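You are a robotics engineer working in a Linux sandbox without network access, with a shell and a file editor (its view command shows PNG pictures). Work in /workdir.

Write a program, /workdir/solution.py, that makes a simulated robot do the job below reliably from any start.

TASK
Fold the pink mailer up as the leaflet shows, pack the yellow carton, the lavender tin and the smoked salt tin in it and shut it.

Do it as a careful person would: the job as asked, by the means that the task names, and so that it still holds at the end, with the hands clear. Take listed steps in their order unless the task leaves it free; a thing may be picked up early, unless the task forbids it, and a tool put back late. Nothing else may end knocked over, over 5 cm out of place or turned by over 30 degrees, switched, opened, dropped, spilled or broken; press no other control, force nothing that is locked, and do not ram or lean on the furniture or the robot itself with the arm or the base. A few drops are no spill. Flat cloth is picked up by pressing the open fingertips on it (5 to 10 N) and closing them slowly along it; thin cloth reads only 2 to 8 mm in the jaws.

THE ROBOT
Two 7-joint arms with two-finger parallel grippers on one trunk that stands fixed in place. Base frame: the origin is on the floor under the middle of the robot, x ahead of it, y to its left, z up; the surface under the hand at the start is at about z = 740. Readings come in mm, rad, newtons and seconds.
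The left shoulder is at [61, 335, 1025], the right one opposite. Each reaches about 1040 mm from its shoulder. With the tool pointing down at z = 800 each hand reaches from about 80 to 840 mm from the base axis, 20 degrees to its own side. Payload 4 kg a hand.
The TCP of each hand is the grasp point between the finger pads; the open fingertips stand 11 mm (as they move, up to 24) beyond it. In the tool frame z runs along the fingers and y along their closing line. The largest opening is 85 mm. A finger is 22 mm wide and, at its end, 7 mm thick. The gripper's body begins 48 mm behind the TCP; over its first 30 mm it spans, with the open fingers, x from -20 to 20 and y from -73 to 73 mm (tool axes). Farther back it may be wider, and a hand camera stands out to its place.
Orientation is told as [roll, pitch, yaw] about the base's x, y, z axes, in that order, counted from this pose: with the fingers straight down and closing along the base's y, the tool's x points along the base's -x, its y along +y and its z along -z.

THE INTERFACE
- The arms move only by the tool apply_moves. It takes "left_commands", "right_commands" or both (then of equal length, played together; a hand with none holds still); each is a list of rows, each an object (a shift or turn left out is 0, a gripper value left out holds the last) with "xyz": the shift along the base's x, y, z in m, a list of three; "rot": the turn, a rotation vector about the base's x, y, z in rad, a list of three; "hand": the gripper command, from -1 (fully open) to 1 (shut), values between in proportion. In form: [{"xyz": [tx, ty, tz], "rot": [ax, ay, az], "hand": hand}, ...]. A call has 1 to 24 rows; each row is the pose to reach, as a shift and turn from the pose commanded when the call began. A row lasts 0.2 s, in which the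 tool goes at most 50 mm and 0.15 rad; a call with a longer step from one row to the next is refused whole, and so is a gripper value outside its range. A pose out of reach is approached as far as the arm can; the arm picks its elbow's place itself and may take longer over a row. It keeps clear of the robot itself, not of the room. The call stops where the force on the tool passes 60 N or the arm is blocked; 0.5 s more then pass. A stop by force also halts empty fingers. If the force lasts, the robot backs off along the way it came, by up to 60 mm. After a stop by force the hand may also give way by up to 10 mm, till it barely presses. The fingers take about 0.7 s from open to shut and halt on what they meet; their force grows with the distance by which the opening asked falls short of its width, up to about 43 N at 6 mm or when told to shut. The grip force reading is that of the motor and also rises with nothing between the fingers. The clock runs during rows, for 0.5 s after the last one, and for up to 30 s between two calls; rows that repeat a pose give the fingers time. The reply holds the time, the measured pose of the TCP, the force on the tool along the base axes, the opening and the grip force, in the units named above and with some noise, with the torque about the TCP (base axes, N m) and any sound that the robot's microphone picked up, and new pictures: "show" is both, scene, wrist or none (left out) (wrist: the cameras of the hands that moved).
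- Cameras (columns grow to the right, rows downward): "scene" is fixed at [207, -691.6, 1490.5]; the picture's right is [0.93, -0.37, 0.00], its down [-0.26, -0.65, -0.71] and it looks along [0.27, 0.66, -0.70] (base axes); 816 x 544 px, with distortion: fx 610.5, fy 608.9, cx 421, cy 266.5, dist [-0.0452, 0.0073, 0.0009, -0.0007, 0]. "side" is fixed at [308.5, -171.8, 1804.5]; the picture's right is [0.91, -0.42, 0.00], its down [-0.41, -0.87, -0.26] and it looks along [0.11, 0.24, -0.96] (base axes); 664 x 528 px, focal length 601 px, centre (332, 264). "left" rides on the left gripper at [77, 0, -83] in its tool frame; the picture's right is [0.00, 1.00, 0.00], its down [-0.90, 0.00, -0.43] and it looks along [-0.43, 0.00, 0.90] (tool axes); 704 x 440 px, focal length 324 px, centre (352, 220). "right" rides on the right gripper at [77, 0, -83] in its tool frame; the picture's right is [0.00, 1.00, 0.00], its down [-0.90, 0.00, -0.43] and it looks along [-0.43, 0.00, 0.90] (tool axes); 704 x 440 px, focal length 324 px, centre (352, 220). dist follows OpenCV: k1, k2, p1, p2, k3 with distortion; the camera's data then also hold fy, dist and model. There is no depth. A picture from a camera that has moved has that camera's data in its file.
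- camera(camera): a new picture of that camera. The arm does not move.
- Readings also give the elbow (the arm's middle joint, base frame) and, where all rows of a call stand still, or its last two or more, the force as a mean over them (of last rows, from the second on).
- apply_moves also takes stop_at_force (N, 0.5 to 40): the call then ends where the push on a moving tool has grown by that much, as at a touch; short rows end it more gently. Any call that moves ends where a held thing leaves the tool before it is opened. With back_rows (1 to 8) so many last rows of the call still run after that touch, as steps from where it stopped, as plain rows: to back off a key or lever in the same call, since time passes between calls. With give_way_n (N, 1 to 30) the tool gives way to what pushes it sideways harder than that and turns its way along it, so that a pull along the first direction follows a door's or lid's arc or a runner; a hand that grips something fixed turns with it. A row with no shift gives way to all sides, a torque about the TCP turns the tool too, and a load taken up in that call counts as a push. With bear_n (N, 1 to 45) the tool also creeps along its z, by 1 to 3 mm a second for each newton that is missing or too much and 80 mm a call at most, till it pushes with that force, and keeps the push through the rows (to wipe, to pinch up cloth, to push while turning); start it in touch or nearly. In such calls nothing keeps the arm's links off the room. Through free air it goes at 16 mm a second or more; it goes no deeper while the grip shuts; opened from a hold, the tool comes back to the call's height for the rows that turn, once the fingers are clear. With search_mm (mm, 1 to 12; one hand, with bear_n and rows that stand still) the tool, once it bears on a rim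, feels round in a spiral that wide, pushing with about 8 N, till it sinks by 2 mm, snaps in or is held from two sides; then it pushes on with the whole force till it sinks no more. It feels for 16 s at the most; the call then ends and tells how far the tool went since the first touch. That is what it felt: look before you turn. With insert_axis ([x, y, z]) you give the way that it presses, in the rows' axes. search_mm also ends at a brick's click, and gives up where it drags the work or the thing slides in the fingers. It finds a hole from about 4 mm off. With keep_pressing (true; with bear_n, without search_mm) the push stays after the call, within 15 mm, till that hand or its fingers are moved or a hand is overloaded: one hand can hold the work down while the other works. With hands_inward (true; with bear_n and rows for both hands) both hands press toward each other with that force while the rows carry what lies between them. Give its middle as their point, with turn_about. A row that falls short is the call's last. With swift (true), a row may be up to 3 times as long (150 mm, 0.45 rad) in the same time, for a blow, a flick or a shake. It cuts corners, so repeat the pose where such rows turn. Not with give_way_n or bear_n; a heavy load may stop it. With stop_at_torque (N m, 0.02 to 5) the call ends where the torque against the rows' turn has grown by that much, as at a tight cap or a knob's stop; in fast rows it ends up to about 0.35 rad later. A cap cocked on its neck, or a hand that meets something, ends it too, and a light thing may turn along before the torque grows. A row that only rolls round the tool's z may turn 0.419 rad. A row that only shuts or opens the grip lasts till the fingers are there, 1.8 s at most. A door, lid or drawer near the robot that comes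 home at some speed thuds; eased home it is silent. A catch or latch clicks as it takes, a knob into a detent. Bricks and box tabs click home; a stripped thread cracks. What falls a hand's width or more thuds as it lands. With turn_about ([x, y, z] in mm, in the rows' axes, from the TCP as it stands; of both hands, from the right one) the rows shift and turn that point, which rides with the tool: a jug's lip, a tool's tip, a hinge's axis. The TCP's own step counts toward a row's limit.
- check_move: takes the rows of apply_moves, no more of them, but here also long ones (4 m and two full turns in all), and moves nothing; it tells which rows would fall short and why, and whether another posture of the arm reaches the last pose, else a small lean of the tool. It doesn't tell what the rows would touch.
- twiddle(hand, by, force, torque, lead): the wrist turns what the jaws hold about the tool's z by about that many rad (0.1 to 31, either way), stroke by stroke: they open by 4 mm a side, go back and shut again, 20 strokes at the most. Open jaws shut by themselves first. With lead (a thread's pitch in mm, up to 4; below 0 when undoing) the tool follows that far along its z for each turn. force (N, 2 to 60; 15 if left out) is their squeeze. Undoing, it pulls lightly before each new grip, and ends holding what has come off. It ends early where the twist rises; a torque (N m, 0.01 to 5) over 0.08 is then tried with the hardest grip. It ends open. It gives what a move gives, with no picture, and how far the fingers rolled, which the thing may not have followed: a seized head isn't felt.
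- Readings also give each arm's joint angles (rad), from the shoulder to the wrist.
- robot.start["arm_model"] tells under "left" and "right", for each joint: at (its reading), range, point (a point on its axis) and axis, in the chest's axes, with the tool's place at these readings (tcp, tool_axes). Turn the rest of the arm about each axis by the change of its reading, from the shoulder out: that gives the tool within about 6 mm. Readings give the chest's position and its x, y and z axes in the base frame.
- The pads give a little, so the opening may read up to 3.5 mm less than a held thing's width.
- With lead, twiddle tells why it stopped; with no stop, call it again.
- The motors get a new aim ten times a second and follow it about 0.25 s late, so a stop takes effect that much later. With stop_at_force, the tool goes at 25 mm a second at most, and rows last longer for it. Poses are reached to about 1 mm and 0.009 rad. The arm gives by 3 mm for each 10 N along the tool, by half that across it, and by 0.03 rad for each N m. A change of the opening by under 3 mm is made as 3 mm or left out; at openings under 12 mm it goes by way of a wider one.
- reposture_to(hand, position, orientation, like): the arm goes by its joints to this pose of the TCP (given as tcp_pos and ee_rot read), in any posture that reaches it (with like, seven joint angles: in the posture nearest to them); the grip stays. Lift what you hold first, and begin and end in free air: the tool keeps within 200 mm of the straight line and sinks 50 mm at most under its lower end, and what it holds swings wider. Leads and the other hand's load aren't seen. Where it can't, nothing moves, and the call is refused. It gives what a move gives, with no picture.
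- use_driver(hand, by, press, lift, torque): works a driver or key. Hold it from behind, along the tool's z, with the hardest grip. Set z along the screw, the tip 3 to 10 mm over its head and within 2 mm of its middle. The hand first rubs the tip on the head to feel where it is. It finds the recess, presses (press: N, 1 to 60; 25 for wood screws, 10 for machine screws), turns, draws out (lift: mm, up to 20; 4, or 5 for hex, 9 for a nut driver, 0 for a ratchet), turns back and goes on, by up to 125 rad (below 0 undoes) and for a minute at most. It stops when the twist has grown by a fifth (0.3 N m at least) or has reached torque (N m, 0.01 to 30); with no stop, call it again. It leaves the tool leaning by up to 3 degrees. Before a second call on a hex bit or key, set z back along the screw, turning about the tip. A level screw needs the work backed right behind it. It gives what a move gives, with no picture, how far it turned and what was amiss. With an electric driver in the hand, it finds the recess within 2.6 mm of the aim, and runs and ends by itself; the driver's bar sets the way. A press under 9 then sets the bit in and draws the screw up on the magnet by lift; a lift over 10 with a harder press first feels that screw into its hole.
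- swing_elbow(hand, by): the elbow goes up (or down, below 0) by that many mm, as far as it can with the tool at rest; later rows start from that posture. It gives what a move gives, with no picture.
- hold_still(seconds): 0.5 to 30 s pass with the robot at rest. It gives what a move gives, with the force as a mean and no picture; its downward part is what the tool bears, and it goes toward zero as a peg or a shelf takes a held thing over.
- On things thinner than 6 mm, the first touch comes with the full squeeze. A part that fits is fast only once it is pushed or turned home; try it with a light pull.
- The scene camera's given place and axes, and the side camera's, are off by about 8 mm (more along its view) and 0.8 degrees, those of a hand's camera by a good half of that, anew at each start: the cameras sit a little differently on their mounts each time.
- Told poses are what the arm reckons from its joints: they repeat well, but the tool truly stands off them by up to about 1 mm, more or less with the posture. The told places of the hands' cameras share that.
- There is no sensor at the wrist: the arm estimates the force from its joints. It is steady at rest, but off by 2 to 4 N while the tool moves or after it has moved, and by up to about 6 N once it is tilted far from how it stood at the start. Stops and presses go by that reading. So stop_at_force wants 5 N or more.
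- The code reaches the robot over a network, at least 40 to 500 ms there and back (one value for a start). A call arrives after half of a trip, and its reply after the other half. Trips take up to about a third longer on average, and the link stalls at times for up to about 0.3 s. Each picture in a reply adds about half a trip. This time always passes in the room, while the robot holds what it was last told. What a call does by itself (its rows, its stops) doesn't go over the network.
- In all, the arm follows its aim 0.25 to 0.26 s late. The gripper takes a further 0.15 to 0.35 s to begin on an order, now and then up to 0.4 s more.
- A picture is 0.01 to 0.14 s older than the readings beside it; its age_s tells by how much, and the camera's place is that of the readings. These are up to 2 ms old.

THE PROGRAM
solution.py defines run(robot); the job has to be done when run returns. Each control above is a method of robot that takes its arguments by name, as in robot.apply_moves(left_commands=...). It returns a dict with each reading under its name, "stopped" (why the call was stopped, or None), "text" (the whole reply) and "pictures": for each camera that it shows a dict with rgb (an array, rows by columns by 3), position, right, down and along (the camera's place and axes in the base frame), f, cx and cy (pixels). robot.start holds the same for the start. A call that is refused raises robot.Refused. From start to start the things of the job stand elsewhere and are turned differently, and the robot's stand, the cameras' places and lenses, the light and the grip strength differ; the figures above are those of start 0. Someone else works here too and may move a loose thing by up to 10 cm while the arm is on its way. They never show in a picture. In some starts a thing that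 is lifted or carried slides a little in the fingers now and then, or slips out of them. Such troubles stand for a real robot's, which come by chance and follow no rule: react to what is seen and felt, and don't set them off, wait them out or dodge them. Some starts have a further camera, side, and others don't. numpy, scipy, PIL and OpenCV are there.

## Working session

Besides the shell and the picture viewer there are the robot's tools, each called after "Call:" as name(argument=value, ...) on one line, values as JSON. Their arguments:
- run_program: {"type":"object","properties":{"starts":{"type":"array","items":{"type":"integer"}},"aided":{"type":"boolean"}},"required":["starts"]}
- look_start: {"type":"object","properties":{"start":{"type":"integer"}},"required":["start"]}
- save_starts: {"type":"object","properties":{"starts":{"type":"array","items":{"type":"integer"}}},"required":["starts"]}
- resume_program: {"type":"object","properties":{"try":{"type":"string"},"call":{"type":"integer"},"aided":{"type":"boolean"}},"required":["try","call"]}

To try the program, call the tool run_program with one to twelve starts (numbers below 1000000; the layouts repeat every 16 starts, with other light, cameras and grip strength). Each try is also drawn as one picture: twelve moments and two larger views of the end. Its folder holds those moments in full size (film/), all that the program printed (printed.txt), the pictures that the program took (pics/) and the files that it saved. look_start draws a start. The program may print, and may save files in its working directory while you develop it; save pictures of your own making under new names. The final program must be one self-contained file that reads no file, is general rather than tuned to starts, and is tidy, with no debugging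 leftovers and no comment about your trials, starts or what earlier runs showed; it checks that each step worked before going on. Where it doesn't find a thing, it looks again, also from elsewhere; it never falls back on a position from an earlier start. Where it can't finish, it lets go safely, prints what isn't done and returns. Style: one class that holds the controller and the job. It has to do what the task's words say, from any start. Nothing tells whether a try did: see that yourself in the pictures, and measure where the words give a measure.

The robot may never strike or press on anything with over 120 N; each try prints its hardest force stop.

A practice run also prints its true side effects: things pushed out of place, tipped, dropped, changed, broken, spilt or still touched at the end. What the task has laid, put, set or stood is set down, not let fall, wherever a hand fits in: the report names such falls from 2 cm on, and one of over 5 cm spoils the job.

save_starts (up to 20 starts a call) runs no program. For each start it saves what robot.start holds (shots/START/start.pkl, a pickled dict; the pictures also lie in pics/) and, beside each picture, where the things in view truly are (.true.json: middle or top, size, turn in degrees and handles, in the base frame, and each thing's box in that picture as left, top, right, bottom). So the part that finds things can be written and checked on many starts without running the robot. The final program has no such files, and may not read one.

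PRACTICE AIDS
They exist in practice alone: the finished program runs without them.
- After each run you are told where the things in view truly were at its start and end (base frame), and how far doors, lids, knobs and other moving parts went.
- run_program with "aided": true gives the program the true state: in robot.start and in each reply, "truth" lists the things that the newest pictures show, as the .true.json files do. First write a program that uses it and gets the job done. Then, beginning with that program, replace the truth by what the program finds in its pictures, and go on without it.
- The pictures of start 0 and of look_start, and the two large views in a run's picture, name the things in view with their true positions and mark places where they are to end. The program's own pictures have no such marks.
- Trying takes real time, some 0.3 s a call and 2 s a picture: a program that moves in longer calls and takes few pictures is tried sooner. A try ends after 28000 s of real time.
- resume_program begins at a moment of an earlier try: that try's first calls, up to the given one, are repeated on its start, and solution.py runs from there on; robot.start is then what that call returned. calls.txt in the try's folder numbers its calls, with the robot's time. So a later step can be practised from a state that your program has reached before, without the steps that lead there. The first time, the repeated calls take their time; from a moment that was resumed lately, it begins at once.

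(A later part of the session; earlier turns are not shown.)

```bash
cd /workdir && sed -n 480,980p solution.py
```

```text
            rim, total = CIRCLE @ np.linalg.svd([facing])[2][1:], 0.0
            body = middle + np.vstack([23.5 * rim + 12.5 * s * facing for s in (-1, 1)])
            for view, vote in zip(views, votes):
                outline, label = (np.int32(self.project(view, points, self.model).round())
                                  for points in (body, middle + 21 * rim + 12.5 * facing))
                mask = cv2.fillConvexPoly(np.zeros(vote.shape, np.uint8), cv2.convexHull(outline), 1)
                if (view['position'] - middle) @ facing > 12.5:
                    cv2.fillConvexPoly(mask, label, 0)
                total += vote[mask > 0].sum()
            return total

        places = [self.items[name][:2] + (x, y) for x in range(-15, 16, 3) for y in range(-15, 16, 3)]
        facings = [EZ, -EZ] + [np.array([*polar(heading), 0]) for heading in range(0, 360, 15)]
        return max(((place, facing) for place in places for facing in facings), key=score)

    def ground(self, place):
        """Height of what an item stands on at this place: the mailer's floor, the tray or the table."""
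        if self.in_mailer(place):
            return TABLE + BOARD
        return TABLE + (4 if self.tray_gap(place[:2]) < 0 else 0)

    def in_mailer(self, place):
        return bool((abs(self.to_mailer(place)) < (80, 52)).all())

    def to_mailer(self, place):
        return (np.asarray(place)[:2] - (self.model['x'], self.model['y'])) @ turn(EZ, self.model['yaw'])[:2, :2]

    def tray_gap(self, points):
        """Least distance of level points from the tray's rim, below 0 within it."""
        outside = abs((np.atleast_2d(points) - self.tray[:2]) @ turn(EZ, self.tray[2])[:2, :2]) - (75, 130)
        return (np.linalg.norm(np.maximum(outside, 0), axis=1) + np.minimum(outside.max(1), 0)).min()

    def fit_mailer(self, views, model, folds):
        """The model fitted to the views, and how well it suits them (0 to 1); folds gives the ranges of the
        folds that may have changed a lot."""
        for rough in (True, False, False) if folds else (True,):
            for name in sorted(folds, key=FOLDS.index):
                model = self.scan_fold(views, model, name, *folds[name])
            if rough:
                model = self.match_silhouette(views, model, dict(x=6, y=6, yaw=2), 3)[0]
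            model = self.match_edges(views, model, dict(x=20, y=20, yaw=8, **dict.fromkeys(sorted(self.loose), 5)))
        support = self.edge_support(views, model)[1]
        return model, support.sum() / max(len(support), 60)

    def look(self, *hands, folds=None):
        """Brings the model up to date with new pictures; False if they don't show the mailer as expected."""
        self.loose |= set(folds or ())
        views = [self.picture(hand) for hand in hands]
        model, support = self.fit_mailer(views, self.model, folds or {})
        if support < 0.7:
            wide = {name: (self.model[name] - 42, self.model[name] + 42) for name in self.loose}
            model, support = max((model, support), self.fit_mailer(views, self.model, {**wide, **(folds or {})}),
                                 key=lambda fit: fit[1])
        if support < 0.45:
            return False
        self.model = model
        return True

    def confirm(self, hand, folds=None):
        """A last look by the hand that is about to work on the mailer, which has to lie where it was."""
        before = self.model
        if not self.look(hand, folds=folds) or np.linalg.norm(self.to_mailer((before['x'], before['y']))) > 12:
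            raise RuntimeError('the mailer is not where it was')

    def inspect(self, folds=None):
        """Looks at the mailer with both hands; if it has gone, finds it from higher up and looks again."""
        for height in (0, 230, 280):
            if height:
                self.go(**{hand: self.lookout(hand, height) for hand in SIDES}, hold=1)
                views = [self.picture(hand) for hand in SIDES] + self.room_pictures()
                starts = [{**self.model, 'x': self.model['x'] + x, 'y': self.model['y'] + y}
                          for x in (-80, 0, 80) for y in (-80, 0, 80)]
                found = [self.match_silhouette(views, start, dict(x=24, y=24, yaw=12)) for start in starts]
                self.model = max(found, key=lambda f: f[1])[0]
            self.go(**{hand: self.lookout(hand) for hand in SIDES}, hold=1)
            self.keep_posture()
            self.resync()
            if self.look(*SIDES, folds=folds):
                return
        raise RuntimeError('the mailer cannot be made out')

    # ---------------------------------------------------------------- motion

    def take(self, reply):
        self.reply = {**self.reply, **reply}
        self.clicks += sum(line.count('click') for line in reply['text'].splitlines() if line.startswith('heard'))

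    def tool_pose(self, hand):
        """The measured TCP and tool axes in the base frame."""
        offset = [self.model[hand, k] for k in (6, 7, 8)]
        return (np.array(self.reply[hand + '_tcp_pos']) + offset,
                Rotation.from_euler('xyz', self.reply[hand + '_ee_rot']).as_matrix() @ TOOL_DOWN)

    def resync(self, hands=SIDES):
        for hand in hands:
            self.aim[hand] = (*self.tool_pose(hand), self.aim[hand][2])

    def gap(self, hand):
        return self.reply[hand + '_opening']

    def push(self, hand):
        return np.linalg.norm(self.reply[hand + '_contact_force'])

    @staticmethod
    def in_base(tip, axes, opening=0.0):
        """A waypoint (TCP, tool axes, opening) from the middle of the fingertips, its height over the table."""
        return np.array(tip, float) + TABLE * EZ - axes[:, 2] * tip_length(opening), axes, opening

    def at(self, tip, axes, opening=0.0):
        """A waypoint from fingertips and tool axes in the mailer's frame."""
        yaw = turn(EZ, self.model['yaw'])
        return self.in_base(yaw @ tip + (self.model['x'], self.model['y'], 0), yaw @ axes, opening)

    def touch(self, point, direction, axes, opening=0.0):
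        """The waypoint at which the fingertip corner that leads in a direction is at a point."""
        corners = np.array([(x, s * (opening / 2 + y), z) for x in (-11, 11) for s in (-1, 1)
                            for y, z in ((4, 0), (13, -8))]) @ axes.T
        lead = corners @ direction
        return self.at(point - corners[lead > lead.max() - 0.05].mean(0), axes, opening)

    def lookout(self, hand, height=150):
        """The waypoint from which a hand's camera looks straight down on its half of the mailer."""
        s, (x, y) = SIDES[hand], np.clip((self.model['x'], self.model['y']), (280, 60), (540, 380))
        return self.in_base((x - 15, y - 150 * s, height), lean((0, -s), 25, (0, s)), 30)

    def round_lid(self, waypoint):
        """The right hand's way to a waypoint; it passes the standing lid and its flat wing well to the side."""
        ends = self.aim['right'], waypoint
        x, y = np.transpose([self.to_mailer(end[0]) for end in ends])
        if y[0] * y[1] > 0 and x.min() > 150:
            return [waypoint]
        shifts = np.outer(np.maximum(260 - x, 0), turn(EZ, self.model['yaw']) @ EX)
        return [(tcp + shift, axes, opening) for (tcp, axes, opening), shift in zip(ends, shifts)] + [waypoint]

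    @staticmethod
    def stretch(hand, waypoint):
        """Distance of the wrist from the shoulder at a waypoint."""
        return np.linalg.norm(waypoint[0] - 310 * waypoint[1][:, 2] - SHOULDER[hand])

    def plan_rows(self, ways, step):
        """Rows along the hands' waypoints, leg by leg in step with each other, and the leg of each row."""
        rows, legs = {hand: [] for hand in ways}, []
        for leg in range(max(map(len, ways.values()))):
            ends, count = {}, 1
            for hand, way in ways.items():
                ends[hand] = [np.array([*tcp, *split_axes(axes, SIDES[hand]), opening]) for tcp, axes, opening
                              in ((rows[hand] or [self.aim[hand]])[-1], way[min(leg, len(way) - 1)])]
                turns = Rotation.from_matrix([join_axes(p[3:6]) for p in np.linspace(*ends[hand], 9)])
                swing = 8 * (turns[1:] * turns[:-1].inv()).magnitude().max()
                count = max(count, np.linalg.norm(ends[hand][1][:3] - ends[hand][0][:3]) / step, swing / 0.145)
            count = int(np.ceil(count - 1e-6))
            legs += [leg] * count
            for hand in ways:
                rows[hand] += [(p[:3], join_axes(p[3:6]), p[6]) for p in np.linspace(*ends[hand], count + 1)[1:]]
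        return rows, legs

    def go(self, step=45.0, hold=0, feel=None, **ways):
        """Moves the hands (left=, right=) through a waypoint or a list of them, at step mm a row at most,
        and rests there for hold rows.  With feel, meeting that force on the way is an error."""
        ways = {hand: way if isinstance(way, list) else [way] for hand, way in ways.items()}
        rows, legs = self.plan_rows(ways, step)
        legs += legs[-1:] * hold
        for first in range(0, len(legs), 24):
            chunk = {hand: (rows[hand] + rows[hand][-1:] * hold)[first:first + 24] for hand in ways}
            options = dict(stop_at_force=feel) if feel else {}
            self.take(self.robot.apply_moves(**options, **{hand + '_commands': [
                dict(xyz=((tcp - self.aim[hand][0]) / 1000).tolist(), hand=1 - round(float(opening), 1) / 42.5,
                     rot=Rotation.from_matrix(axes @ self.aim[hand][1].T).as_rotvec().tolist())
                for tcp, axes, opening in chunk[hand]] for hand in ways}))
            stopped = self.reply['stopped']
            row = re.search(r'row (\d+)', stopped or '')
            done = min(int(row.group(1)), len(legs) - first) if row else 0
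            self.aim.update({hand: chunk[hand][done - 1] for hand in ways})
            rest = {hand: ways.get(hand, [self.aim[hand]]) for hand in SIDES}
            if stopped:
                self.resync()
                if self.load or 'left the tool' not in stopped:
                    raise RuntimeError(stopped)
                # Such a stop also comes when fingers leave the card they press on; it takes both hands' push.
                leg = legs[max(first + done - 2, 0)]
                return self.go(step, hold, feel, **{hand: way[min(leg, len(way) - 1):] for hand, way in rest.items()})
            short = [hand for hand in ways if hand + ' hand out of reach' in self.reply['text'] and self.push(hand) < 8
                     and np.linalg.norm(self.tool_pose(hand)[0] - self.aim[hand][0]) > 2.5]
            self.resync(short)
            if short and first + 24 < len(legs):
                leg = legs[first + 24]
                return self.go(step, hold, feel, **{hand: way[min(leg, len(way) - 1):] for hand, way in ways.items()})

    def wait(self, seconds):
        self.take(self.robot.hold_still(seconds=seconds))

    def press(self, hand, waypoint, least=8.0):
        """Presses on the card with a holding hand and checks that it bears."""
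        self.go(step=11, hold=1, **{hand: waypoint})
        if self.push(hand) < least:
            raise RuntimeError('the %s hand does not hold the mailer down' % hand)

    def bear_down(self, hand, way):
        """Presses on through waypoints, giving the creases time to yield wherever the push grows high."""
        for waypoint in way:
            for _ in range(4):
                if self.push(hand) > 42:
                    self.wait(2)
            self.go(hold=1, **{hand: waypoint})

    def withdraw(self):
        """Puts a held item back, lets go, backs out along the fingers and lifts both hands over the mailer's sides."""
        self.resync()
        if self.load:
            (name, source), self.load = self.load, None
            tcp, axes, opening = self.aim['right']
            high = max(tcp[2], TABLE + 110)
            if self.gap('right') < opening + 3:
                self.items[name] = np.array([*tcp[:2], 0])
                self.slipped.add(name)
            else:
                with suppress(RuntimeError):
                    self.go(right=(np.array([*tcp[:2], high]), axes, opening), step=30)
                    self.go(right=self.round_lid((np.array([*source[0][:2], high]), *source[1:])), step=30)
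                    self.go(right=(source[0] + 15 * EZ, *source[1:]), step=30)
                    self.go(right=source, step=6, hold=1)
        for hand in SIDES:
            for backing in (70, 0):
                self.resync()
                tcp, axes, opening = self.aim[hand]
                opening = min(max(opening, self.gap(hand)) + 16, 85)
                back = tcp - backing * axes[:, 2]
                high = np.array([*back[:2], max(back[2], TABLE + 260)])
                with suppress(RuntimeError):
                    self.go(step=30, **{hand: [(point, axes, opening) for point in (tcp, tcp, tcp, back, high)]})
                    break
        with suppress(RuntimeError):
            self.go(**{hand: self.lookout(hand, 250) for hand in SIDES})

    # ---------------------------------------------------------------- finding the things and room to work

    def find_blank(self, views):
        for _ in range(2):
            place = self.rough_place(views, 'blank')
            if place is not None:
                self.model.update(zip(POSE, place))
                self.model['yaw'] = wrap(self.model['yaw'] + 90) - 90
                return True
            views = [self.picture(hand) for hand in SIDES] + self.room_pictures()
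        return False

    def take_posture(self, waypoints):
        """Brings both arms to their waypoints with the elbows outward, nearer to the shoulder if need be."""
        waiting = dict(waypoints)
        for nearer in (0.0, 0.0, 0.12, 0.25):
            for hand, (tcp, axes, opening) in list(waiting.items()):
                position = tcp + nearer * (np.array([250, SHOULDER[hand][1], tcp[2]]) - tcp)
                try:
                    self.take(self.robot.reposture_to(
                        hand=hand, position=position.tolist(), like=[-0.4, 0.5, -1.0, 1.45, 0.45, 1.4, 2.5],
                        orientation=Rotation.from_matrix(axes @ TOOL_DOWN).as_euler('xyz').tolist()))
                except self.robot.Refused:
                    continue
                self.resync()
                del waiting[hand]
        if waiting:
            raise RuntimeError('an arm cannot take its working posture')

    def keep_posture(self):
        """Sets an arm right, high over the table, whose wrist has flipped or whose elbow has swung inward."""
        for hand, s in SIDES.items():
            angles = self.reply[hand + '_joint angles']
            if angles[2] > 0.2 or angles[5] < 0:
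                high = self.in_base((400, self.model['y'] - 280 * s, 330), TOOL_DOWN, 30)
                self.go(**{hand: [self.lookout(hand, 250), high]})
                self.take_posture({hand: high})
                self.go(hold=1, **{hand: [self.lookout(hand, 250), self.lookout(hand)]})

    def survey(self):
        """Finds the blank, the tray and the items, and measures how the hand cameras sit on their mounts."""
        room = [self.make_view(name, picture) for name, picture in self.reply.get('pictures', {}).items()]
        seen = self.find_blank(room)
        for x, y in ((450, 200), (450, -100), (550, 50)):
            if seen:
                x, y = (self.model['x'], self.model['y']) + 78 * polar(self.model['yaw'] + 90)
            over = {hand: self.in_base((x - 40, y - 150 * s, 225), TOOL_DOWN, 30) for hand, s in SIDES.items()}
            self.take_posture(over)
            views = []
            for ways in (over,
                         {hand: self.in_base((x + 20, y - 130 * s, 170), upright((1, 0)), 30)
                          for hand, s in SIDES.items()},
                         {hand: self.in_base((x - 40, y - 170 * s, 130), lean((0, -s), 25, (0, s)), 30)
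                          for hand, s in SIDES.items()}):
                self.go(hold=1, **ways)
                views += [self.picture(hand) for hand in SIDES]
            seen = self.find_blank(views)
            if not seen:
                continue
            model = self.match_silhouette(views, self.model, dict(x=6, y=6, yaw=2))[0]
            model = self.match_edges(views, model, {'x': 30, 'y': 30, 'yaw': 10, **MOUNT}, (20, 16, 12, 9, 6, 4, 3, 3))
            if min(self.edge_support([view], model)[1].mean() for view in views) < 0.55:
                continue
            self.model = model
            self.resync()
            self.span = panel_corners(model)[..., 0].min(), panel_corners(model)[..., 0].max()
            self.find_tray(room + views)
            return
        raise RuntimeError('the flat mailer was not found')

    def find_tray(self, views):
        for y in (None, -150, -350):
            if y:
                self.go(right=self.in_base((480, y, 260), TOOL_DOWN, 30), hold=1)
                views = [self.picture('right')] + self.room_pictures()
            self.tray = self.rough_place(views, 'tray')
            if self.tray is not None:
                for name in ITEMS:
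                    place = self.rough_place(views, name, self.tray)
                    self.items[name] = self.tray if place is None else place
                return
        raise RuntimeError('the tray was not found')

    def work_place(self, before, behind, beside):
        """A pose for the mailer, square to the robot, with this much free table before and behind the middle
        of its floor and beside it toward the tray."""
        x = min(max(425, self.span[0] + before), self.span[1] - behind)
        y = 230
        flap = np.array([(u, -v) for u in (-60, 0, 60) for v in np.linspace(0, beside - 15, 12)])
        walls = np.array([(u, -140) for u in range(-120, 230, 20)])
        while self.tray_gap(np.vstack([flap, walls]) + (x, y)) < 15:
            y += 3
        return dict(x=x, y=y, yaw=-90.0)

    def slide_to(self, goal, grip, **other):
        """Slides the mailer to a pose, round the tray; grip names the hand and gives its waypoint."""
        start, way = self.model, []
        for part in np.linspace(0, 1, 7)[1:]:
            self.model = {**start, **{key: start[key] + part * (goal[key] - start[key]) for key in POSE}}
            if part < 1:
                self.model['x'] -= max(panel_corners(self.model)[..., 0].max() - self.span[1], 0)
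                while self.tray_gap(panel_corners(self.model)[..., :2].reshape(-1, 2)) < 25:
                    self.model['y'] += 5
            way.append(grip[1]())
        self.go(step=30, hold=1, **{grip[0]: way}, **{hand: [make()] for hand, make in other.items()})

    # ---------------------------------------------------------------- ways of holding the mailer

    def pinch(self, hand, opening=0.0, y=-54.0, z=27.0):
        """The waypoint with the fingers on both faces of the front wall."""
        s = SIDES[hand]
        return self.at((s * (32 + (z - 27) * 0.4), y, z), lean((s, 0), 22, (-s, 0)), opening)

    def pinch_front(self, hand):
        y = -54 - 33 * polar(self.model['front'])[0]
        self.go(**{hand: [self.pinch(hand, 50, y - 4, 125), self.pinch(hand, 50, y, 80)]})
        self.go(step=30, hold=3, **{hand: [self.pinch(hand, 50, y), self.pinch(hand)]})
        if not 1 < self.gap(hand) < 6:
            raise RuntimeError('the front wall is not in the fingers')
        self.model['front'] = 90.0

    def free_front(self, hand, rest):
        """Opens the pinch, following the front wall as it springs back to about its rest angle."""
        y = -54 - 27 * polar(rest)[0]
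        self.go(step=6, **{hand: [self.pinch(hand, 30, (y - 54) / 2)] + [self.pinch(hand, 50, y)] * 2})
        self.go(**{hand: self.pinch(hand, 50, y, 110)})
        self.model['front'] = rest

    def side_grip(self, hand, opening=0.0, z=25.0, y=-13.0, x=84.5):
        """The waypoint with the fingers astride a double side wall."""
        return self.at((SIDES[hand] * x, y, z), lean((0, -1), 6, (0, -1)), opening)

    def grip_side(self, hand, y=-13.0):
        self.go(**{hand: [self.side_grip(hand, 30, 105, y - 12), self.side_grip(hand, 30, 26, y)]})
        self.go(hold=3, **{hand: self.side_grip(hand, 0, 26, y)})
        if not 6 < self.gap(hand) < 13:
            raise RuntimeError('the %s wall is not in the fingers' % hand)

    def free_side(self, hand, y=-13.0):
        self.go(**{hand: [self.side_grip(hand, 30, 26, y)] * 3 + [self.side_grip(hand, 30, 105, y - 12)]})

    def slide_back(self):
        """Brings the folded mailer, while its lid stands open, back to its work place if it has been shifted."""
        goal = self.work_place(75, 150, 150)
        astray = max(abs(self.model[key] - goal[key]) / limit for key, limit in zip(POSE, (30, 30, 10)))
        if astray > 1 and len(self.locked) == 2 and self.lid_angle() < 20:
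            self.grip_side('left', -25)
            self.slide_to(goal, ('left', lambda: self.side_grip('left', 0, 26, -25)),
                          right=lambda: self.lookout('right', 250))
            self.free_side('left', -25)
            self.inspect()

    def on_flap(self, hand, z):
        """The waypoint with the open fingertips over the flat side flap."""
        s = SIDES[hand]
        return self.touch((s * (190 + max(z, 0) / 12), 0, z), -EZ, lean((s, 0), 30, (-s, 0)), 66)

    def hold_flap(self, hand):
        self.go(**{hand: self.on_flap(hand, 25)})
        self.press(hand, self.on_flap(hand, -13))

    def on_floor(self, hand, z):
        """The waypoint with the open fingertips over the mailer's floor, in front of the standing lid."""
        y = np.interp(z, (25, 70, 110), (-10, -30, -50))
        return self.touch((17 * SIDES[hand], y, z), -EZ, lean((0, -1), 16, (0, -1)), 56)

    def on_rim(self, z):
        """The waypoint with the left hand's open fingertips over the top of the left wall."""
        return self.at((np.interp(z, (70, 100, 205), (-93, -105, -135)), 0, z), lean((-1, 0), 22, (-1, 0)), 56)

    def hold_rim(self):
        self.go(left=[self.at((-200, -25, 150), lean((-1, 0), 22, (0, 1)), 56),
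                      self.at((-190, 0, 130), lean((-1, 0), 22, (-1, 0)), 56), self.on_rim(100), self.on_rim(70)])
        self.press('left', self.on_rim(53))

    def free_rim(self):
        self.go(left=[self.on_rim(70), self.on_rim(100), self.at((-190, 0, 130), lean((-1, 0), 22, (-1, 0)), 30),
                      self.at((-200, -25, 150), lean((-1, 0), 22, (0, 1)), 30)])

    # ---------------------------------------------------------------- front and back wall

    def raise_front(self):
        """One hand holds the floor down; a finger of the other lifts the front wall by its edge and
        pushes it over."""
        pusher = 'right' if self.model['yaw'] > -115 else 'left'
        holder, s = OTHER[pusher], SIDES[pusher]
        holding = turn(EZ, -self.model['yaw']) @ lean((0, s), 30, (-1, 0))

        def hold(y, z):
            return self.touch((-5 * s, y, z), -EZ, holding)

        def finger(out, z):
            return self.touch((30 * s, -65 - out, z), -EZ, lean((s, 0), 12, (0, 1)))

        self.go(**{holder: [self.aim[holder], hold(33, 40)], pusher: [finger(68, 130), finger(68, 110)]})
        self.press(holder, hold(33, BOARD - 12))
        low = BOARD - 12 * np.clip(37 / self.push(holder), 1, 1.7)
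        self.confirm(pusher)
        self.go(step=30, **{pusher: finger(68, 11)})
        self.go(step=6, **{holder: hold(31, low), pusher: finger(68, -1)})
        # The edge is pushed hard enough to rise by friction; the holder pulls against that, or the blank would slide.
        self.go(step=6, hold=1, **{holder: [hold(29, low), hold(23, low)], pusher: [finger(61, -1), finger(53, -1)]})
        push = -polar(self.model['yaw'] + 90) @ self.reply[pusher + '_contact_force'][:2]
        depth = 8 + np.clip(0.6 * (18 - push), -2, 7)
        # The fingertip rides on the edge all the way over; the holder eases off as the wall comes up.
        angles = 0, *range(0, 50, 5), *range(50, 136, 10), 135
        easing = [hold(np.interp(a, (45, 80), (31 - depth, 31)), np.interp(a, (70, 100), (low, 0.6 * low)))
                  for a in angles]
        riding = [finger(*((61 - depth, 55) * polar(a) - (0, 1))) for a in angles]
        self.go(step=10, hold=1, **{holder: easing, pusher: riding})
        self.go(step=14, **{pusher: finger(-25, 75)})
        self.go(**{pusher: finger(20, 130), holder: [hold(33, 30), hold(33, 110)]})
        self.model['front'] = 75.0

    def lid_edge(self, back):
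        """The waypoint with the left finger behind the far edge of the lid, at this angle of the back wall."""
        y, z = 218 * polar(back)
        return self.at((-20, y + 68, z - 23.5), upright((1, 0)))

    def raise_back(self):
        """The right hand takes the front wall, slides the blank to a free place and tips the floor up against
        the back wall, which the left holds down.  The left then gets under the lid and lifts it."""
        self.pinch_front('right')
        self.slide_to(self.work_place(60, 302, 230), ('right', lambda: self.pinch('right')),
                      left=lambda: self.lookout('left'))
        self.confirm('left')

        def hold(z):
            return self.touch((-45, 95, z), -EZ, lean((-1, 0.35), 31, (0, 1)))

        def tipped(angle):
            y, z = 108 * polar(angle)
            return self.at((32, 54 - y, z + 27), lean((1, 0), 22, (-1, 0)))

        behind = self.at((-20, 290, 150), upright((1, 0)))
        if self.model['back'] < 12:
            self.go(left=[self.at((-110, 95, 110), lean((-1, 0.35), 31, (0, 1))), hold(40)])
            self.press('left', hold(-14))
            self.go(right=[tipped(a) for a in range(7, 78, 7)], hold=2)
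            self.go(right=[tipped(a) for a in (70, 60, 50, 42)])
            aside = self.at((-200, 130, 145), lean((-1, 0.35), 31, (0, 1)))
            self.go(left=[self.at((-60, 100, 45), lean((-1, 0.35), 31, (0, 1))), aside], step=40)
            self.go(right=[tipped(a) for a in (35, 25, 15, 8, 3, 0)],
                    left=[aside, aside, self.at((-120, 230, 190), lean((-1, 0), 10, (1, 1))), behind])
        else:
            self.go(left=[self.at((-120, 230, 190), lean((-1, 0), 10, (1, 0))), behind])
        self.go(left=[self.lid_edge(a) for a in (*range(22, 100, 7), 104)], hold=3)
        self.go(left=[self.lid_edge(a) for a in range(95, 54, -10)] + [self.at((-20, 210, 230), upright((1, 0)))])
        self.model['back'] = 38.0
        self.slide_to(self.work_place(75, 190, 268), ('right', lambda: self.pinch('right')),
                      left=lambda: self.lookout('left', 200))
        self.free_front('right', 52.0)

    def on_wall(self, end, x, angle, radius, axes):
        """The waypoint with a fingertip on the outside of the back (end 1) or front (end -1) wall."""
        along, inward = polar(angle) * (end, 1), polar(angle + 90) * (end, 1)
        return self.touch((x, *((54 * end, 1.5) + radius * along - 1.5 * inward)), (0, *inward), axes)

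    def set_back(self):
        """Folds the back wall right over and holds it there, so that it springs back to upright."""
        axes = lean((0, 1), 8, (1, 0))
        rest = self.model['back']
        self.hold_flap('right')
        self.confirm('left')
        y, z = 220 * polar(rest - 4)
        start = [self.at((-190, 70 + y / 2, 200), lean((-1, 0), 10, (1, 0))),
                 self.at((-20, y + 72, max(z + 60, 190)), upright((1, 0)))]
```

```bash
cd /workdir && sed -n 980,1447p solution.py
```

```text
                 self.at((-20, y + 72, max(z + 60, 190)), upright((1, 0)))]
        face = (108, 195), (116, 195), (124, 195), (130, 195), (133, 150), (135, 100), (137, 56)
        self.go(left=start + [self.lid_edge(a) for a in np.linspace(min(rest - 4, 90), 98, 9)]
                + [self.on_wall(1, -10, *f, axes) for f in face])
        self.go(left=self.at((-10, 8, 30), axes))
        self.bear_down('left', [self.at((-10, y, z), axes) for y, z in ((3, 19), (2, 14), (1, 9.5), (2, 5), (4, 1))])
        self.wait(10)
        face = (160, 47), (150, 50), (137, 54), (135, 100), (133, 150), (130, 195), (122, 195), (114, 195), (106, 195)
        self.go(left=[self.on_wall(1, -10, *f, axes) for f in face] + [self.lid_edge(a) for a in range(100, 74, -5)]
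                + [self.at((-200, 135, 180), lean((-1, 0), 20, (1, 0)))])
        self.go(right=self.on_flap('right', 60))
        self.model['back'] = 95.0

    def set_front(self):
        """Folds the front wall right over and holds it there, so that it springs back to upright."""
        axes = lean((0, -1), 8, (-1, 0))
        self.hold_flap('left')
        self.confirm('right')
        way = [self.at(p, axes) for p in ((150, -125, 110), (25, -125, 90), (25, -122, 28), (25, -90, 34))]
        self.go(right=way + [self.on_wall(-1, 25, *f, axes) for f in ((100, 48), (120, 52), (135, 52))], step=30)
        self.go(right=[self.on_wall(-1, 25, *f, axes) for f in ((148, 51), (160, 47), (172, 46))], hold=1)
        self.wait(10)
        face = (160, 47), (150, 50), (135, 52), (120, 52), (100, 50), (90, 48), (80, 48), (70, 48)
        self.go(right=[self.on_wall(-1, 25, *f, axes) for f in face], step=10)
        self.go(right=self.at((40, -95, 110), axes), left=self.on_flap('left', 60))
        self.model['front'] = 92.0

    # ---------------------------------------------------------------- ears and side walls

    def fold_ears(self, hand):
        """The other hand holds the floor; a finger swings each ear of this side well past square."""
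        s, holder = SIDES[hand], OTHER[hand]
        self.go(**{holder: [self.on_floor(holder, z) for z in (110, 70, 25)]})
        self.press(holder, self.on_floor(holder, -9))
        self.confirm(hand)
        square = lean((s, 0), 50, (0, -1))
        self.go(**{hand: self.at((s * 175, -60, 100), square)})
        for end, name in ((-1, hand + ' front ear'), (1, hand + ' back ear')):
            def finger(angle, radius=33.0, z=13.0):
                x, y = radius * polar(angle)
                axes = lean((s, end * np.interp(angle, (-30, 60), (0, -0.25))), 50, (0, -1))
                return self.at((s * (84.5 + x), end * (56 - y), z), axes)

            if self.model[name] >= EAR_FOLDED:
                continue
            way = [self.at((s * 170, -120, 60), square)] if end < 0 else [self.at((s * 165, 0, 25), square)]
            way += [self.at((s * 160, end * 118, 16), square), finger(-76, 60)]
            way += [finger(a, np.interp(a, (-60, -15), (44, 33))) for a in range(-60, 136, 15)]
            self.go(hold=5, **{hand: way})
            way = [finger(a) for a in (115, 95, 75, 55)] + [finger(45, 55, 20), self.at((s * 160, 0, 25), square)]
            self.go(**{hand: way})
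            self.model[name] = 86.0
        self.go(**{hand: self.at((s * 185, -15, 100), lean((s, 0), 40, (0, -1))),
                   holder: [self.on_floor(holder, z) for z in (25, 70, 110)]})

    def lift_flap(self, hand, pivot, tilt):
        """The holding hand tilts the mailer about a line pivot mm to its side, a finger gets under the raised
        side flap and creases it by standing it up once."""
        s, holder = SIDES[hand], OTHER[hand]
        axes = lean((s, 0), 55, (-s, 0))
        level = self.aim[holder]
        yaw = turn(EZ, self.model['yaw'])
        line, roll = yaw @ (-s * pivot, 0, 0) + (self.model['x'], self.model['y'], TABLE), turn(yaw @ EY, -s * tilt)
        tilted = line + roll @ (level[0] - line), roll @ level[1], 0.0
        self.go(hold=1, **{hand: [self.at((s * 245, -10, 70), axes), self.at((s * 240, -10, 14), axes)],
                           holder: [level, tilted]})
        self.go(**{hand: self.at((s * 192, -10, 13), axes)})
        self.go(step=12, **{holder: level})

        def finger(angle, push):
            return self.at(side_point(s, angle, 7, 6, 34) + (-s * push, -12, 0) - 11 * axes[:, 0], axes)

        way = [finger(a, a / 30) for a in (*range(14, 92, 11), 91, 91)] + [finger(a, -2) for a in (78, 64, 50, 36, 24)]
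        way += [self.at((s * 235, -12, 50), axes), self.at((s * 215, -12, 120), lean((s, 0), 35, (-s, 0)), 30)]
        self.go(hold=1, **{hand: way})

    def roll_flap(self, hand):
        """Stands the outer wall up with one open finger and rolls the inner wall over the ears, till the
        fingers squeeze the two walls together."""
        s = SIDES[hand]

        def finger(point, tilt, opening=55.0, offset=6.0):
            axes = turn(EX, 6) @ lean((s, 0), tilt, (0, -1))
            inward = axes[:, 1] * -np.sign(axes[0, 1]) * s
            return self.at(point - inward * (opening / 2 + offset) + (0, -13, 0), axes, opening)

        def squeeze(kink, along, tilt):
            top = min(0.72 * kink, 92)
            point = side_point(s, 90, top, kink - top, along)
            return finger(point, tilt, (91 - s * point[0]) / polar(tilt)[0], 0)

        kink = np.clip(self.model[hand + ' top'] + self.model[hand + ' inner'], 20, 80)
        start = side_point(s, 24, kink / 2, kink / 2, 44)
        self.go(**{hand: [finger(start + (s * 50, 0, 35), 30), finger(start + (s * 30, 0, -12), 30)]})
        self.go(**{hand: [finger(side_point(s, a, kink / 2, kink / 2, 44), 35) for a in range(24, 91, 6)]})
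        self.go(**{hand: [finger(side_point(s, 90, k / 2, k / 2, 44), 39.4 - k / 5)
                          for k in range(30, 91, 10) if k > kink]})
        self.go(hold=1, **{hand: [squeeze(100, 42, 17), squeeze(110, 42, 13), squeeze(120, 42, 9)] + [
            squeeze(k, 24 + k * 0.15, max(0, 56 - k * 0.4)) for k in range(126, 157, 6)]})
        rising = [self.side_grip(hand, opening, z, x=min(85, 90.5 - opening / 2))
                  for opening, z in ((26, 20), (22, 21), (18, 23), (14, 25), (0, 26))]
        self.go(hold=4, **{hand: rising})
        for _ in range(3):
            if self.gap(hand) < 12:
                break
            # The inner wall has stuck short of upright: its crease gets time to yield before the next squeeze.
            self.wait(4)
            self.go(hold=1, **{hand: [self.side_grip(hand, 30, 26, x=83)] * 3 + [self.side_grip(hand, 30, 19, x=76)]})
            self.go(hold=4, **{hand: rising})

    def lock_side(self, hand):
        """The inner finger holds the tabs over their slots and strokes them in; then the shut fingers press
        on the top of the double wall."""
        self.go(hold=3, **{hand: [self.side_grip(hand, 0, 24, x=90)] * 2 + [self.side_grip(hand, 13, 22, x=90)]})
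        self.go(step=2, hold=1, **{hand: self.side_grip(hand, 13, 13, x=90)})
        if not self.clicks:
            self.go(step=2, hold=1, **{hand: [self.side_grip(hand, 13, z, x=96) for z in (13, 6)]})
        self.go(**{hand: [self.side_grip(hand, opening, z, x=85)
                          for opening, z in ((13, 13), (24, 13), (24, 15), (24, 74))]})
        self.go(hold=3, **{hand: self.side_grip(hand, 0, 74, x=83)})
        for z in (57, 53, 49, 45):
            self.go(step=8, hold=2, **{hand: self.side_grip(hand, 0, z, x=82.5)})
            if self.push(hand) > 30:
                break
        self.go(**{hand: [self.side_grip(hand, 0, 74, x=83), self.side_grip(hand, 30, 105, -25, 100)]})

    def fold_side(self, hand):
        """Raises an outer side wall and rolls its inner wall in.  The other hand holds the front wall or,
        once that is done, its own side wall."""
        holder, names = OTHER[hand], [hand + part for part in (' outer', ' top', ' inner')]
        if holder in self.locked:
            self.grip_side(holder)
        else:
            self.pinch_front(holder)
            self.slide_to(self.work_place(75, 150, 268), (holder, lambda: self.pinch(holder)),
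                          **{hand: lambda: self.lookout(hand)})
        self.confirm(hand)
        for _ in range(3):
            if self.model[names[0]] > 25:
                break
            self.lift_flap(hand, *((89.5, 7) if holder in self.locked else (213, 8)))
            self.loose |= set(names)
            self.confirm(hand, {names[0]: (0, 63)})
        else:
            raise RuntimeError('the %s flap does not come up' % hand)
        self.roll_flap(hand)
        self.model.update(dict.fromkeys(names, 54.0))
        self.lock_side(hand)
        if self.clicks:
            self.locked.add(hand)
            self.model.update(dict.fromkeys(names + [hand + ' front ear', hand + ' back ear'], 90.0))
        if holder not in self.locked:
            return self.free_front(holder, 90.0)
        if hand in self.locked:
            self.slide_to(self.work_place(75, 150, 150), (holder, lambda: self.side_grip(holder, 0, 26)),
                          **{hand: lambda: self.lookout(hand)})
        self.free_side(holder)

    # ---------------------------------------------------------------- packing

    def grasp_axes(self, name):
        """Tool axes for an item: upright across the carton's ends, or leaning so that a tin can go in by the lid."""
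        place = self.items[name]
        if 'carton' in name:
            too_far = self.stretch('right', self.in_base((*place[:2], 110), TOOL_DOWN)) - 715
            return lean(SHOULDER['right'][:2] - place[:2], np.clip(too_far / 5.4, 0, 9),
                        polar(wrap(place[2] - 15, 180) + 105))

        def cost(heading):
            axes = lean(polar(heading), 21, polar(heading))
            reach = self.stretch('right', self.in_base((*place[:2], 16), axes, 62))
            fingers = place[:2] + np.outer((-38, 38), axes[:2, 1])
            room = min(np.linalg.norm(fingers - self.items[other][:2], axis=1).min()
                       for other in ITEMS if other != name)
            return abs(heading - 180) / 10 + max(280 - reach, reach - 705, 0) + 3 * max(42 - room, 0)

        heading = min(range(20, 211, 10), key=cost)
        return lean(polar(heading), 21, polar(heading))

    def spot_item(self, name, hand='right'):
        """Measures an item in a new picture of a hand's camera; False if it doesn't show clearly."""
        view = self.picture(hand)
        rough = self.rough_place([view], name, self.items[name])
        if rough is None:
            return False
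        guesses = [guess for guess in (rough, self.items[name]) if np.linalg.norm(guess[:2] - rough[:2]) < 40]
        place, clear = max((self.trace_top(view, name, guess) for guess in guesses), key=lambda trace: trace[1])
        self.items[name] = place if clear > 0.7 else rough
        return clear > 0.7

    def search_item(self, name):
        """Looks for an item from higher up, round its last place and the tray, and with the room's cameras."""
        for x, y in (self.items[name][:2], self.tray[:2], (450, 100), (450, -300)):
            self.go(right=self.in_base((np.clip(x, 350, 600), y - 100, 250), lean((0, -1), 25, (0, 1)), 62), hold=1)
            views = [self.picture(hand) for hand in SIDES]
            for looks in (views, views[1:], self.room_pictures()):
                place = self.rough_place(looks, name, np.array([x, y]))
                if place is not None:
                    self.items[name] = place
                    return
        raise RuntimeError('the %s was not found' % name)

    def lay_flat(self, name):
        """If a tin has landed on its rim, takes it by its faces and tilts it over onto its bottom."""
        for _ in range(2):
            self.search_item(name)
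            views = [self.picture('right')]
            for axes in (self.grasp_axes(name), lean((0, -1), 21, (0, -1))):
                self.go(right=self.round_lid(self.in_base((*self.items[name][:2], 110), axes, 62)), hold=1)
                views.append(self.picture('right'))
            place, facing = self.tin_stance(views, name)
            if facing[2]:
                return
            s = 1 if facing[0] > 0 else -1
            foot = np.array([*place, self.ground(place) - TABLE])
            across, turned = upright(s * np.cross(EZ, facing)[:2]), upright((-s, 0))

            def tilted(angle, opening, up=37):
                tilt = turn(EX, angle)
                return self.in_base(foot + (0, -12.5, 2) + tilt @ (0, 12.5, up), tilt @ turned, opening)

            self.go(right=[self.in_base(foot + z * EZ, across, 50) for z in (110, 60)])
            self.go(right=self.in_base(foot + 37 * EZ, across, 50), step=10, feel=12)
            self.go(right=self.in_base(foot + 37 * EZ, across, 18), hold=3)
            if self.gap('right') < 21:
                raise RuntimeError('the %s is not in the fingers' % name)
            self.go(right=[self.in_base(foot + 44 * EZ, across, 18), tilted(0, 18, 42)] + [
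                tilted(angle, 18) for angle in (15, 30, 40, 50)])
            self.go(right=[tilted(50, 40)] * 3 + [tilted(50, 40, 60), tilted(30, 40, 120)], step=10)

    def pick(self, name):
        """Comes down on an item, measuring it again at each height, and grips it.  Gives the height of the
        fingertips over the item's bottom."""
        wide, narrow, held, height = (85, 72, 76, 9) if 'carton' in name else (62, 40, 43, 12)
        z, low, axes = 110, 42, self.grasp_axes(name)
        for _ in range(10):
            aimed = self.items[name]
            if self.in_mailer(aimed):
                raise RuntimeError('the %s already lies in the mailer' % name)
            self.go(right=self.round_lid(self.in_base((*aimed[:2], z), axes, wide)), hold=1)
            seen = self.spot_item(name)
            moved = np.linalg.norm(self.items[name][:2] - aimed[:2])
            if seen and z <= low and moved < 6 and (self.grasp_axes(name)[:, 1] @ axes[:, 1]) ** 2 > 0.97:
                break
            if not seen and moved < 6:
                self.search_item(name)
            if not seen and z == low:
                low += 17
            z, axes = low if seen and moved < 30 else 110, self.grasp_axes(name)
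        else:
            raise RuntimeError('the %s cannot be made out' % name)
        axes = self.grasp_axes(name) if 'carton' in name else axes
        (x, y, _), z = self.items[name], max(self.ground(self.items[name]) - TABLE + height, 13)
        self.go(right=self.in_base((x, y, 38), axes, wide))
        self.go(right=self.in_base((x, y, z), axes, wide), step=10, feel=12)
        self.go(right=self.in_base((x, y, z), axes, narrow), hold=3)
        if self.gap('right') < held:
            raise RuntimeError('the %s is not in the fingers' % name)
        self.load = name, self.aim['right']
        height = z - (self.ground(self.items[name]) - TABLE)
        self.go(right=self.in_base((x, y, height + 38), axes, narrow), step=15)
        return height

    def pack(self, name):
        """Sets the carton down along the front wall, or a tin in the free room behind it."""
        carton = 'carton' in name
        if name in self.slipped and not carton:
            self.lay_flat(name)
        height = self.pick(name)
        second = name == ITEMS[2] and self.to_mailer(self.items[ITEMS[1]])[0] < 0
        x, y, lane, free = (0, -24, -24, 85) if carton else (19 if second else -19, 23, 19, 52)
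        axes, grip, gap = lean((0, -1), 0 if carton else 21, (0, -1)), self.aim['right'][2], self.gap('right')

        def spot(x, y, z, opening=grip):
            return self.at((x, y, height + z), axes, opening)

        self.go(right=self.round_lid(spot(185, -24, 38)), step=35)
        self.confirm('left')
        self.go(right=[spot(135, lane, 75), spot(x, lane, 75)], step=35)
        if self.gap('right') < gap - 3:
            raise RuntimeError('the %s slipped out of the fingers' % name)
        self.go(right=[spot(x, y - 2 + 4 * carton, 38), spot(x, y, 14)], step=20)
        self.go(right=spot(x, y, 2.5), step=6, hold=1)
        self.load, self.items[name] = None, np.array([*spot(x, y, 0)[0][:2], self.model['yaw']])
        self.go(right=[spot(x, y, 2.5, free)] * 3 + [spot(x, y, 26, free)], step=25)
        self.go(right=[spot(x, min(y, 0), 80, free), self.at((130, -40, 135), axes, 30)])

    def packed(self, name):
        """Whether an item is seen to lie in the mailer."""
        if not self.spot_item(name, 'left' if self.to_mailer(self.items[name])[0] < -10 else 'right'):
            self.search_item(name)
        return self.in_mailer(self.items[name])

    def tin_is_aside(self):
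        return self.packed(ITEMS[1]) and abs(self.to_mailer(self.items[ITEMS[1]])[0]) > 40

    def push_tin_aside(self):
        """Pushes the first tin toward the nearer side wall, to make room for the second."""
        x, y = self.to_mailer(self.items[ITEMS[1]])
        if abs(x) > 40:
            return
        s, y, axes = np.sign(x), np.clip(y, 0, 25), lean((0, -1), 21, (0, -1))
        start, end = x - 42 * s, 11 * s
        self.go(right=[self.at(p, axes) for p in ((130, -40, 135), (start, 0, 92), (start, y, 38))])
        self.go(right=self.at((start, y, 13), axes), step=10, feel=12)
        self.go(right=self.at((end, y, 13), axes), step=12, hold=1)
        self.go(right=[self.at(p, axes) for p in ((0, y, 38), (10, 0, 92), (130, -40, 135))])

    # ---------------------------------------------------------------- wings, tuck flap and lid

    def by_lid(self, hand, x, before, along, opening):
        """The waypoint, from the side, with the front fingertip this far before the standing lid and along it."""
        s, tilt = SIDES[hand], turn(EX, self.lid_angle())
        return self.at((0, 54, 62.5) + tilt @ (s * x, opening / 2 - before, along),
                       tilt @ lean((s, 0), 70, (-s, 0)), opening)

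    def lid_angle(self):
        """How far the lid leans forward from upright."""
        return self.model['back'] - 90 + self.model['lid']

    def fold_wing(self, hand):
        """Swings a wing round with one open finger and pinches it flat on the lid, so that it springs back
        to square.  The other hand holds its own side wall."""
        def swing(angle):
            x, before = 36 * polar(angle)
            return self.by_lid(hand, 77.5 + x, before, 52, 54)

        s, name = SIDES[hand], hand + ' wing'
        if hand == 'left':
            self.grip_side('right', -25)
        else:
            self.hold_rim()
        self.confirm(hand)
        shutting = [self.by_lid(hand, x, before, 52, opening) for x, before, opening in ((50, 24, 44), (43, 12, 22))]
        self.go(**{hand: [self.by_lid(hand, 175, -27, 85, 54), self.by_lid(hand, 105, -27, 52, 54)]})
        pinched = self.by_lid(hand, 42, 8, 52, 13)
        self.go(hold=2, **{hand: [swing(a) for a in range(-30, 121, 15)] + shutting + [pinched]})
        if self.model[name] > 60:
            self.wait(3)
        self.go(step=25, **{hand: shutting[::-1] + [swing(a) for a in (120, 105, 90, 75)] + [
            self.by_lid(hand, 130, 25, 65, 54), self.by_lid(hand, 175, 25, 90, 54)]})
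        self.model[name] = 89.0
        if hand == 'left':
            self.free_side('right', -25)
        else:
            self.free_rim()

    def fold_tuck(self):
        """The right hand holds the lid by its flat wing; a left finger bends the tuck flap well past square."""
        axes = lean((-1, 0), 10, (-1, 0))

        def finger(angle, radius=36.0):
            z, y = radius * polar(angle)
            return self.at((0, 54 - y, 166.5 + z), axes)

        self.go(right=[self.by_lid('right', 165, 18, 85, 36), self.by_lid('right', 64, 18, 58, 36)],
                left=[self.at((-190, 60, 240), lean((-1, 0), 20, (0.3, 1))), self.at((-150, 85, 250), axes),
                      self.at((-40, 85, 250), axes)])
        self.model['lid'] -= self.lid_angle()
        self.go(right=self.by_lid('right', 64, 0, 58, 0), hold=3)
        if not 1 < self.gap('right') < 9:
            raise RuntimeError('the lid is not in the fingers')
        way = [self.at((0, 85, 240), axes), finger(-45, 44)] + [finger(a) for a in range(-22, 119, 20)]
        self.go(left=way, step=25, hold=2)
        way = [finger(a) for a in (100, 80, 60, 40)] + [self.at((-20, 20, 225), axes), self.at((-170, 0, 225), axes)]
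        self.go(left=way, step=35)
        self.model['tuck'] = 64.0
        self.go(right=[self.by_lid('right', 64, 18, 58, 36)] * 3 + [self.by_lid('right', 175, 18, 85, 54)])

    def shut_lid(self):
        """One finger leads the lid down while the other bends the tuck flap in behind the front wall."""
        def jaws(back, front):
            y, z = front - back
            fingers = unit((0, -z, y))
            return self.at((35, *(back + front) / 2), np.column_stack([-EX, np.cross(fingers, -EX), fingers]),
                           min(np.hypot(y, z), 85))

        def behind(point, opening=85.0):
            return jaws(point, point - (opening, 0))

        self.hold_rim()
        self.confirm('right')
        rest = lid_point(self.lid_angle(), 88) + (12, 0)
        self.go(right=[self.at((150, 20, 225), lean((1, 0), 25, (-1, 0)), 85), behind(np.array([rest[0], 225]))])
        if self.lid_angle() < 66:
            # The lid goes down till the front finger can pass over the end of the tuck flap, onto its face.
            lowest = np.clip(125 - self.model['tuck'], 58, 70)
            way = [lid_point(a, 88) for a in np.linspace(self.lid_angle(), lowest, 6)]
            self.go(right=[behind(point) for point in [rest] + way], step=25, hold=1)
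            self.go(right=behind(way[-1], 37), step=4, hold=2)
            way = [jaws(lid_point(a, 68), lid_point(a, 104, 114, 24)) for a in (52, 58, 64, 70, 76)]
            self.go(right=way[0], step=6, hold=1)
            if self.gap('right') > 46:
                raise RuntimeError('the tuck flap has caught on a finger')
            self.go(right=way[1:], hold=1)
        self.go(right=behind(lid_point(80, 68), 58), hold=2)
        self.go(right=[behind(lid_point(a, 68), 58) for a in (85, 90, 94, 98)], hold=2)
        self.go(right=[behind(lid_point(90, 68) + (0, z), 58) for z in (5, 25, 90)])
        self.model.update(lid=90.0, tuck=90.0)
        self.free_rim()

    # ---------------------------------------------------------------- the job

    def attempt(self, what, action, done, folds=None):
        """Does a step and looks at the result, till done() holds; folds gives the ranges that it may change."""
        for _ in range(4):
            try:
                self.slide_back()
                action()
            except RuntimeError as error:
                print('%s: %s' % (what, error))
                self.withdraw()
            self.inspect(folds)
            if done():
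                return
        raise RuntimeError(what + ' did not work')

    def fold(self, what, action, least, **others):
        """Attempts a step till the folds in least stand at these angles or more."""
        self.attempt(what, action, lambda: all(self.model[name] >= angle for name, angle in least.items()),
                     {**{name: (0, angle + 42) for name, angle in least.items()}, **others})

    def fold_box(self):
        self.fold('raising the front wall', self.raise_front, {'front': 55})
        self.fold('raising the back wall', self.raise_back, {'back': 28}, front=(30, 100))
        for wall, action, least in (('back', self.set_back, 88), ('front', self.set_front, 82)):
            self.fold('setting the %s wall' % wall, action, {wall: least},
                      **{'%s %s ear' % (side, wall): (-63, 0) for side in SIDES})
        for side in ('right', 'left'):
            self.fold('folding the %s ears' % side, lambda: self.fold_ears(side),
                      dict.fromkeys((side + ' front ear', side + ' back ear'), EAR_FOLDED),
                      front=(70, 105), back=(70, 105))
        for side in ('right', 'left'):
            self.clicks = 0
            self.attempt('folding the %s wall' % side, lambda: self.fold_side(side),
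                         lambda: side in self.locked and self.model[side + ' outer'] > 80, {side + ' outer': (20, 97)})
            self.loose -= {name for name in FOLDS if name.startswith(side) and 'wing' not in name}
            self.model.update({side + part: 90.0 for part in (' outer', ' top', ' inner')})
        self.loose.clear()
        self.model.update(front=90.0, back=90.0)

    def pack_box(self):
        for name in ITEMS:
            self.attempt('packing the ' + name, lambda: self.pack(name), lambda: self.packed(name))
            if name == ITEMS[1]:
                self.attempt('making room for the second tin', self.push_tin_aside, self.tin_is_aside)

    def shut_box(self):
        self.fold('folding the left wing', lambda: self.fold_wing('left'), {'left wing': 82}, lid=(-14, 28))
        self.fold('folding the tuck flap', self.fold_tuck, {'tuck': 52}, lid=(-14, 28))
        self.fold('folding the right wing', lambda: self.fold_wing('right'), {'right wing': 82}, lid=(-14, 28))
        self.fold('shutting the lid', self.shut_lid, {'lid': 84}, lid=(0, 91), tuck=(42, 98))

    def run(self):
        steps = [('finding the things', self.survey), ('folding the mailer', self.fold_box),
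                 ('packing it', self.pack_box), ('shutting it', self.shut_box)]
        try:
            while steps:
                steps[0][1]()
                steps.pop(0)
            print('The mailer is folded, packed and shut.')
        except (RuntimeError, ValueError, self.robot.Refused) as error:
            print('Not done: %s (%s).' % (', '.join(name for name, _ in steps), error))
            self.withdraw()


def run(robot):
    MailerJob(robot).run()
```

```bash
cd /workdir && tail -22 runs/089_start215/calls.txt; ls runs/089_start215/pics | grep png | tail -22 | tr '\n' ' '
```

```text
197 476.7 s camera
198 477.4 s camera
199 478.0 s camera
200 478.7 s camera
201 482.1 s apply_moves
202 482.6 s camera
203 483.4 s camera
204 484.0 s camera
205 484.6 s camera
206 487.8 s apply_moves
207 488.1 s camera
208 488.8 s camera
209 489.4 s camera
210 490.1 s camera
211 493.4 s apply_moves
212 493.8 s camera
213 494.5 s camera
214 495.1 s camera
215 495.7 s camera
216 498.6 s apply_moves
217 501.4 s apply_moves
218 504.9 s apply_moves
217_right.png 219_right.png 226_left.png 232_left.png 233_right.png 234_right.png 237_left.png 238_right.png 239_scene.png 240_side.png 242_left.png 243_right.png 244_scene.png 245_side.png 247_left.png 248_right.png 249_scene.png 250_side.png 252_left.png 253_right.png 254_scene.png 255_side.png 
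```

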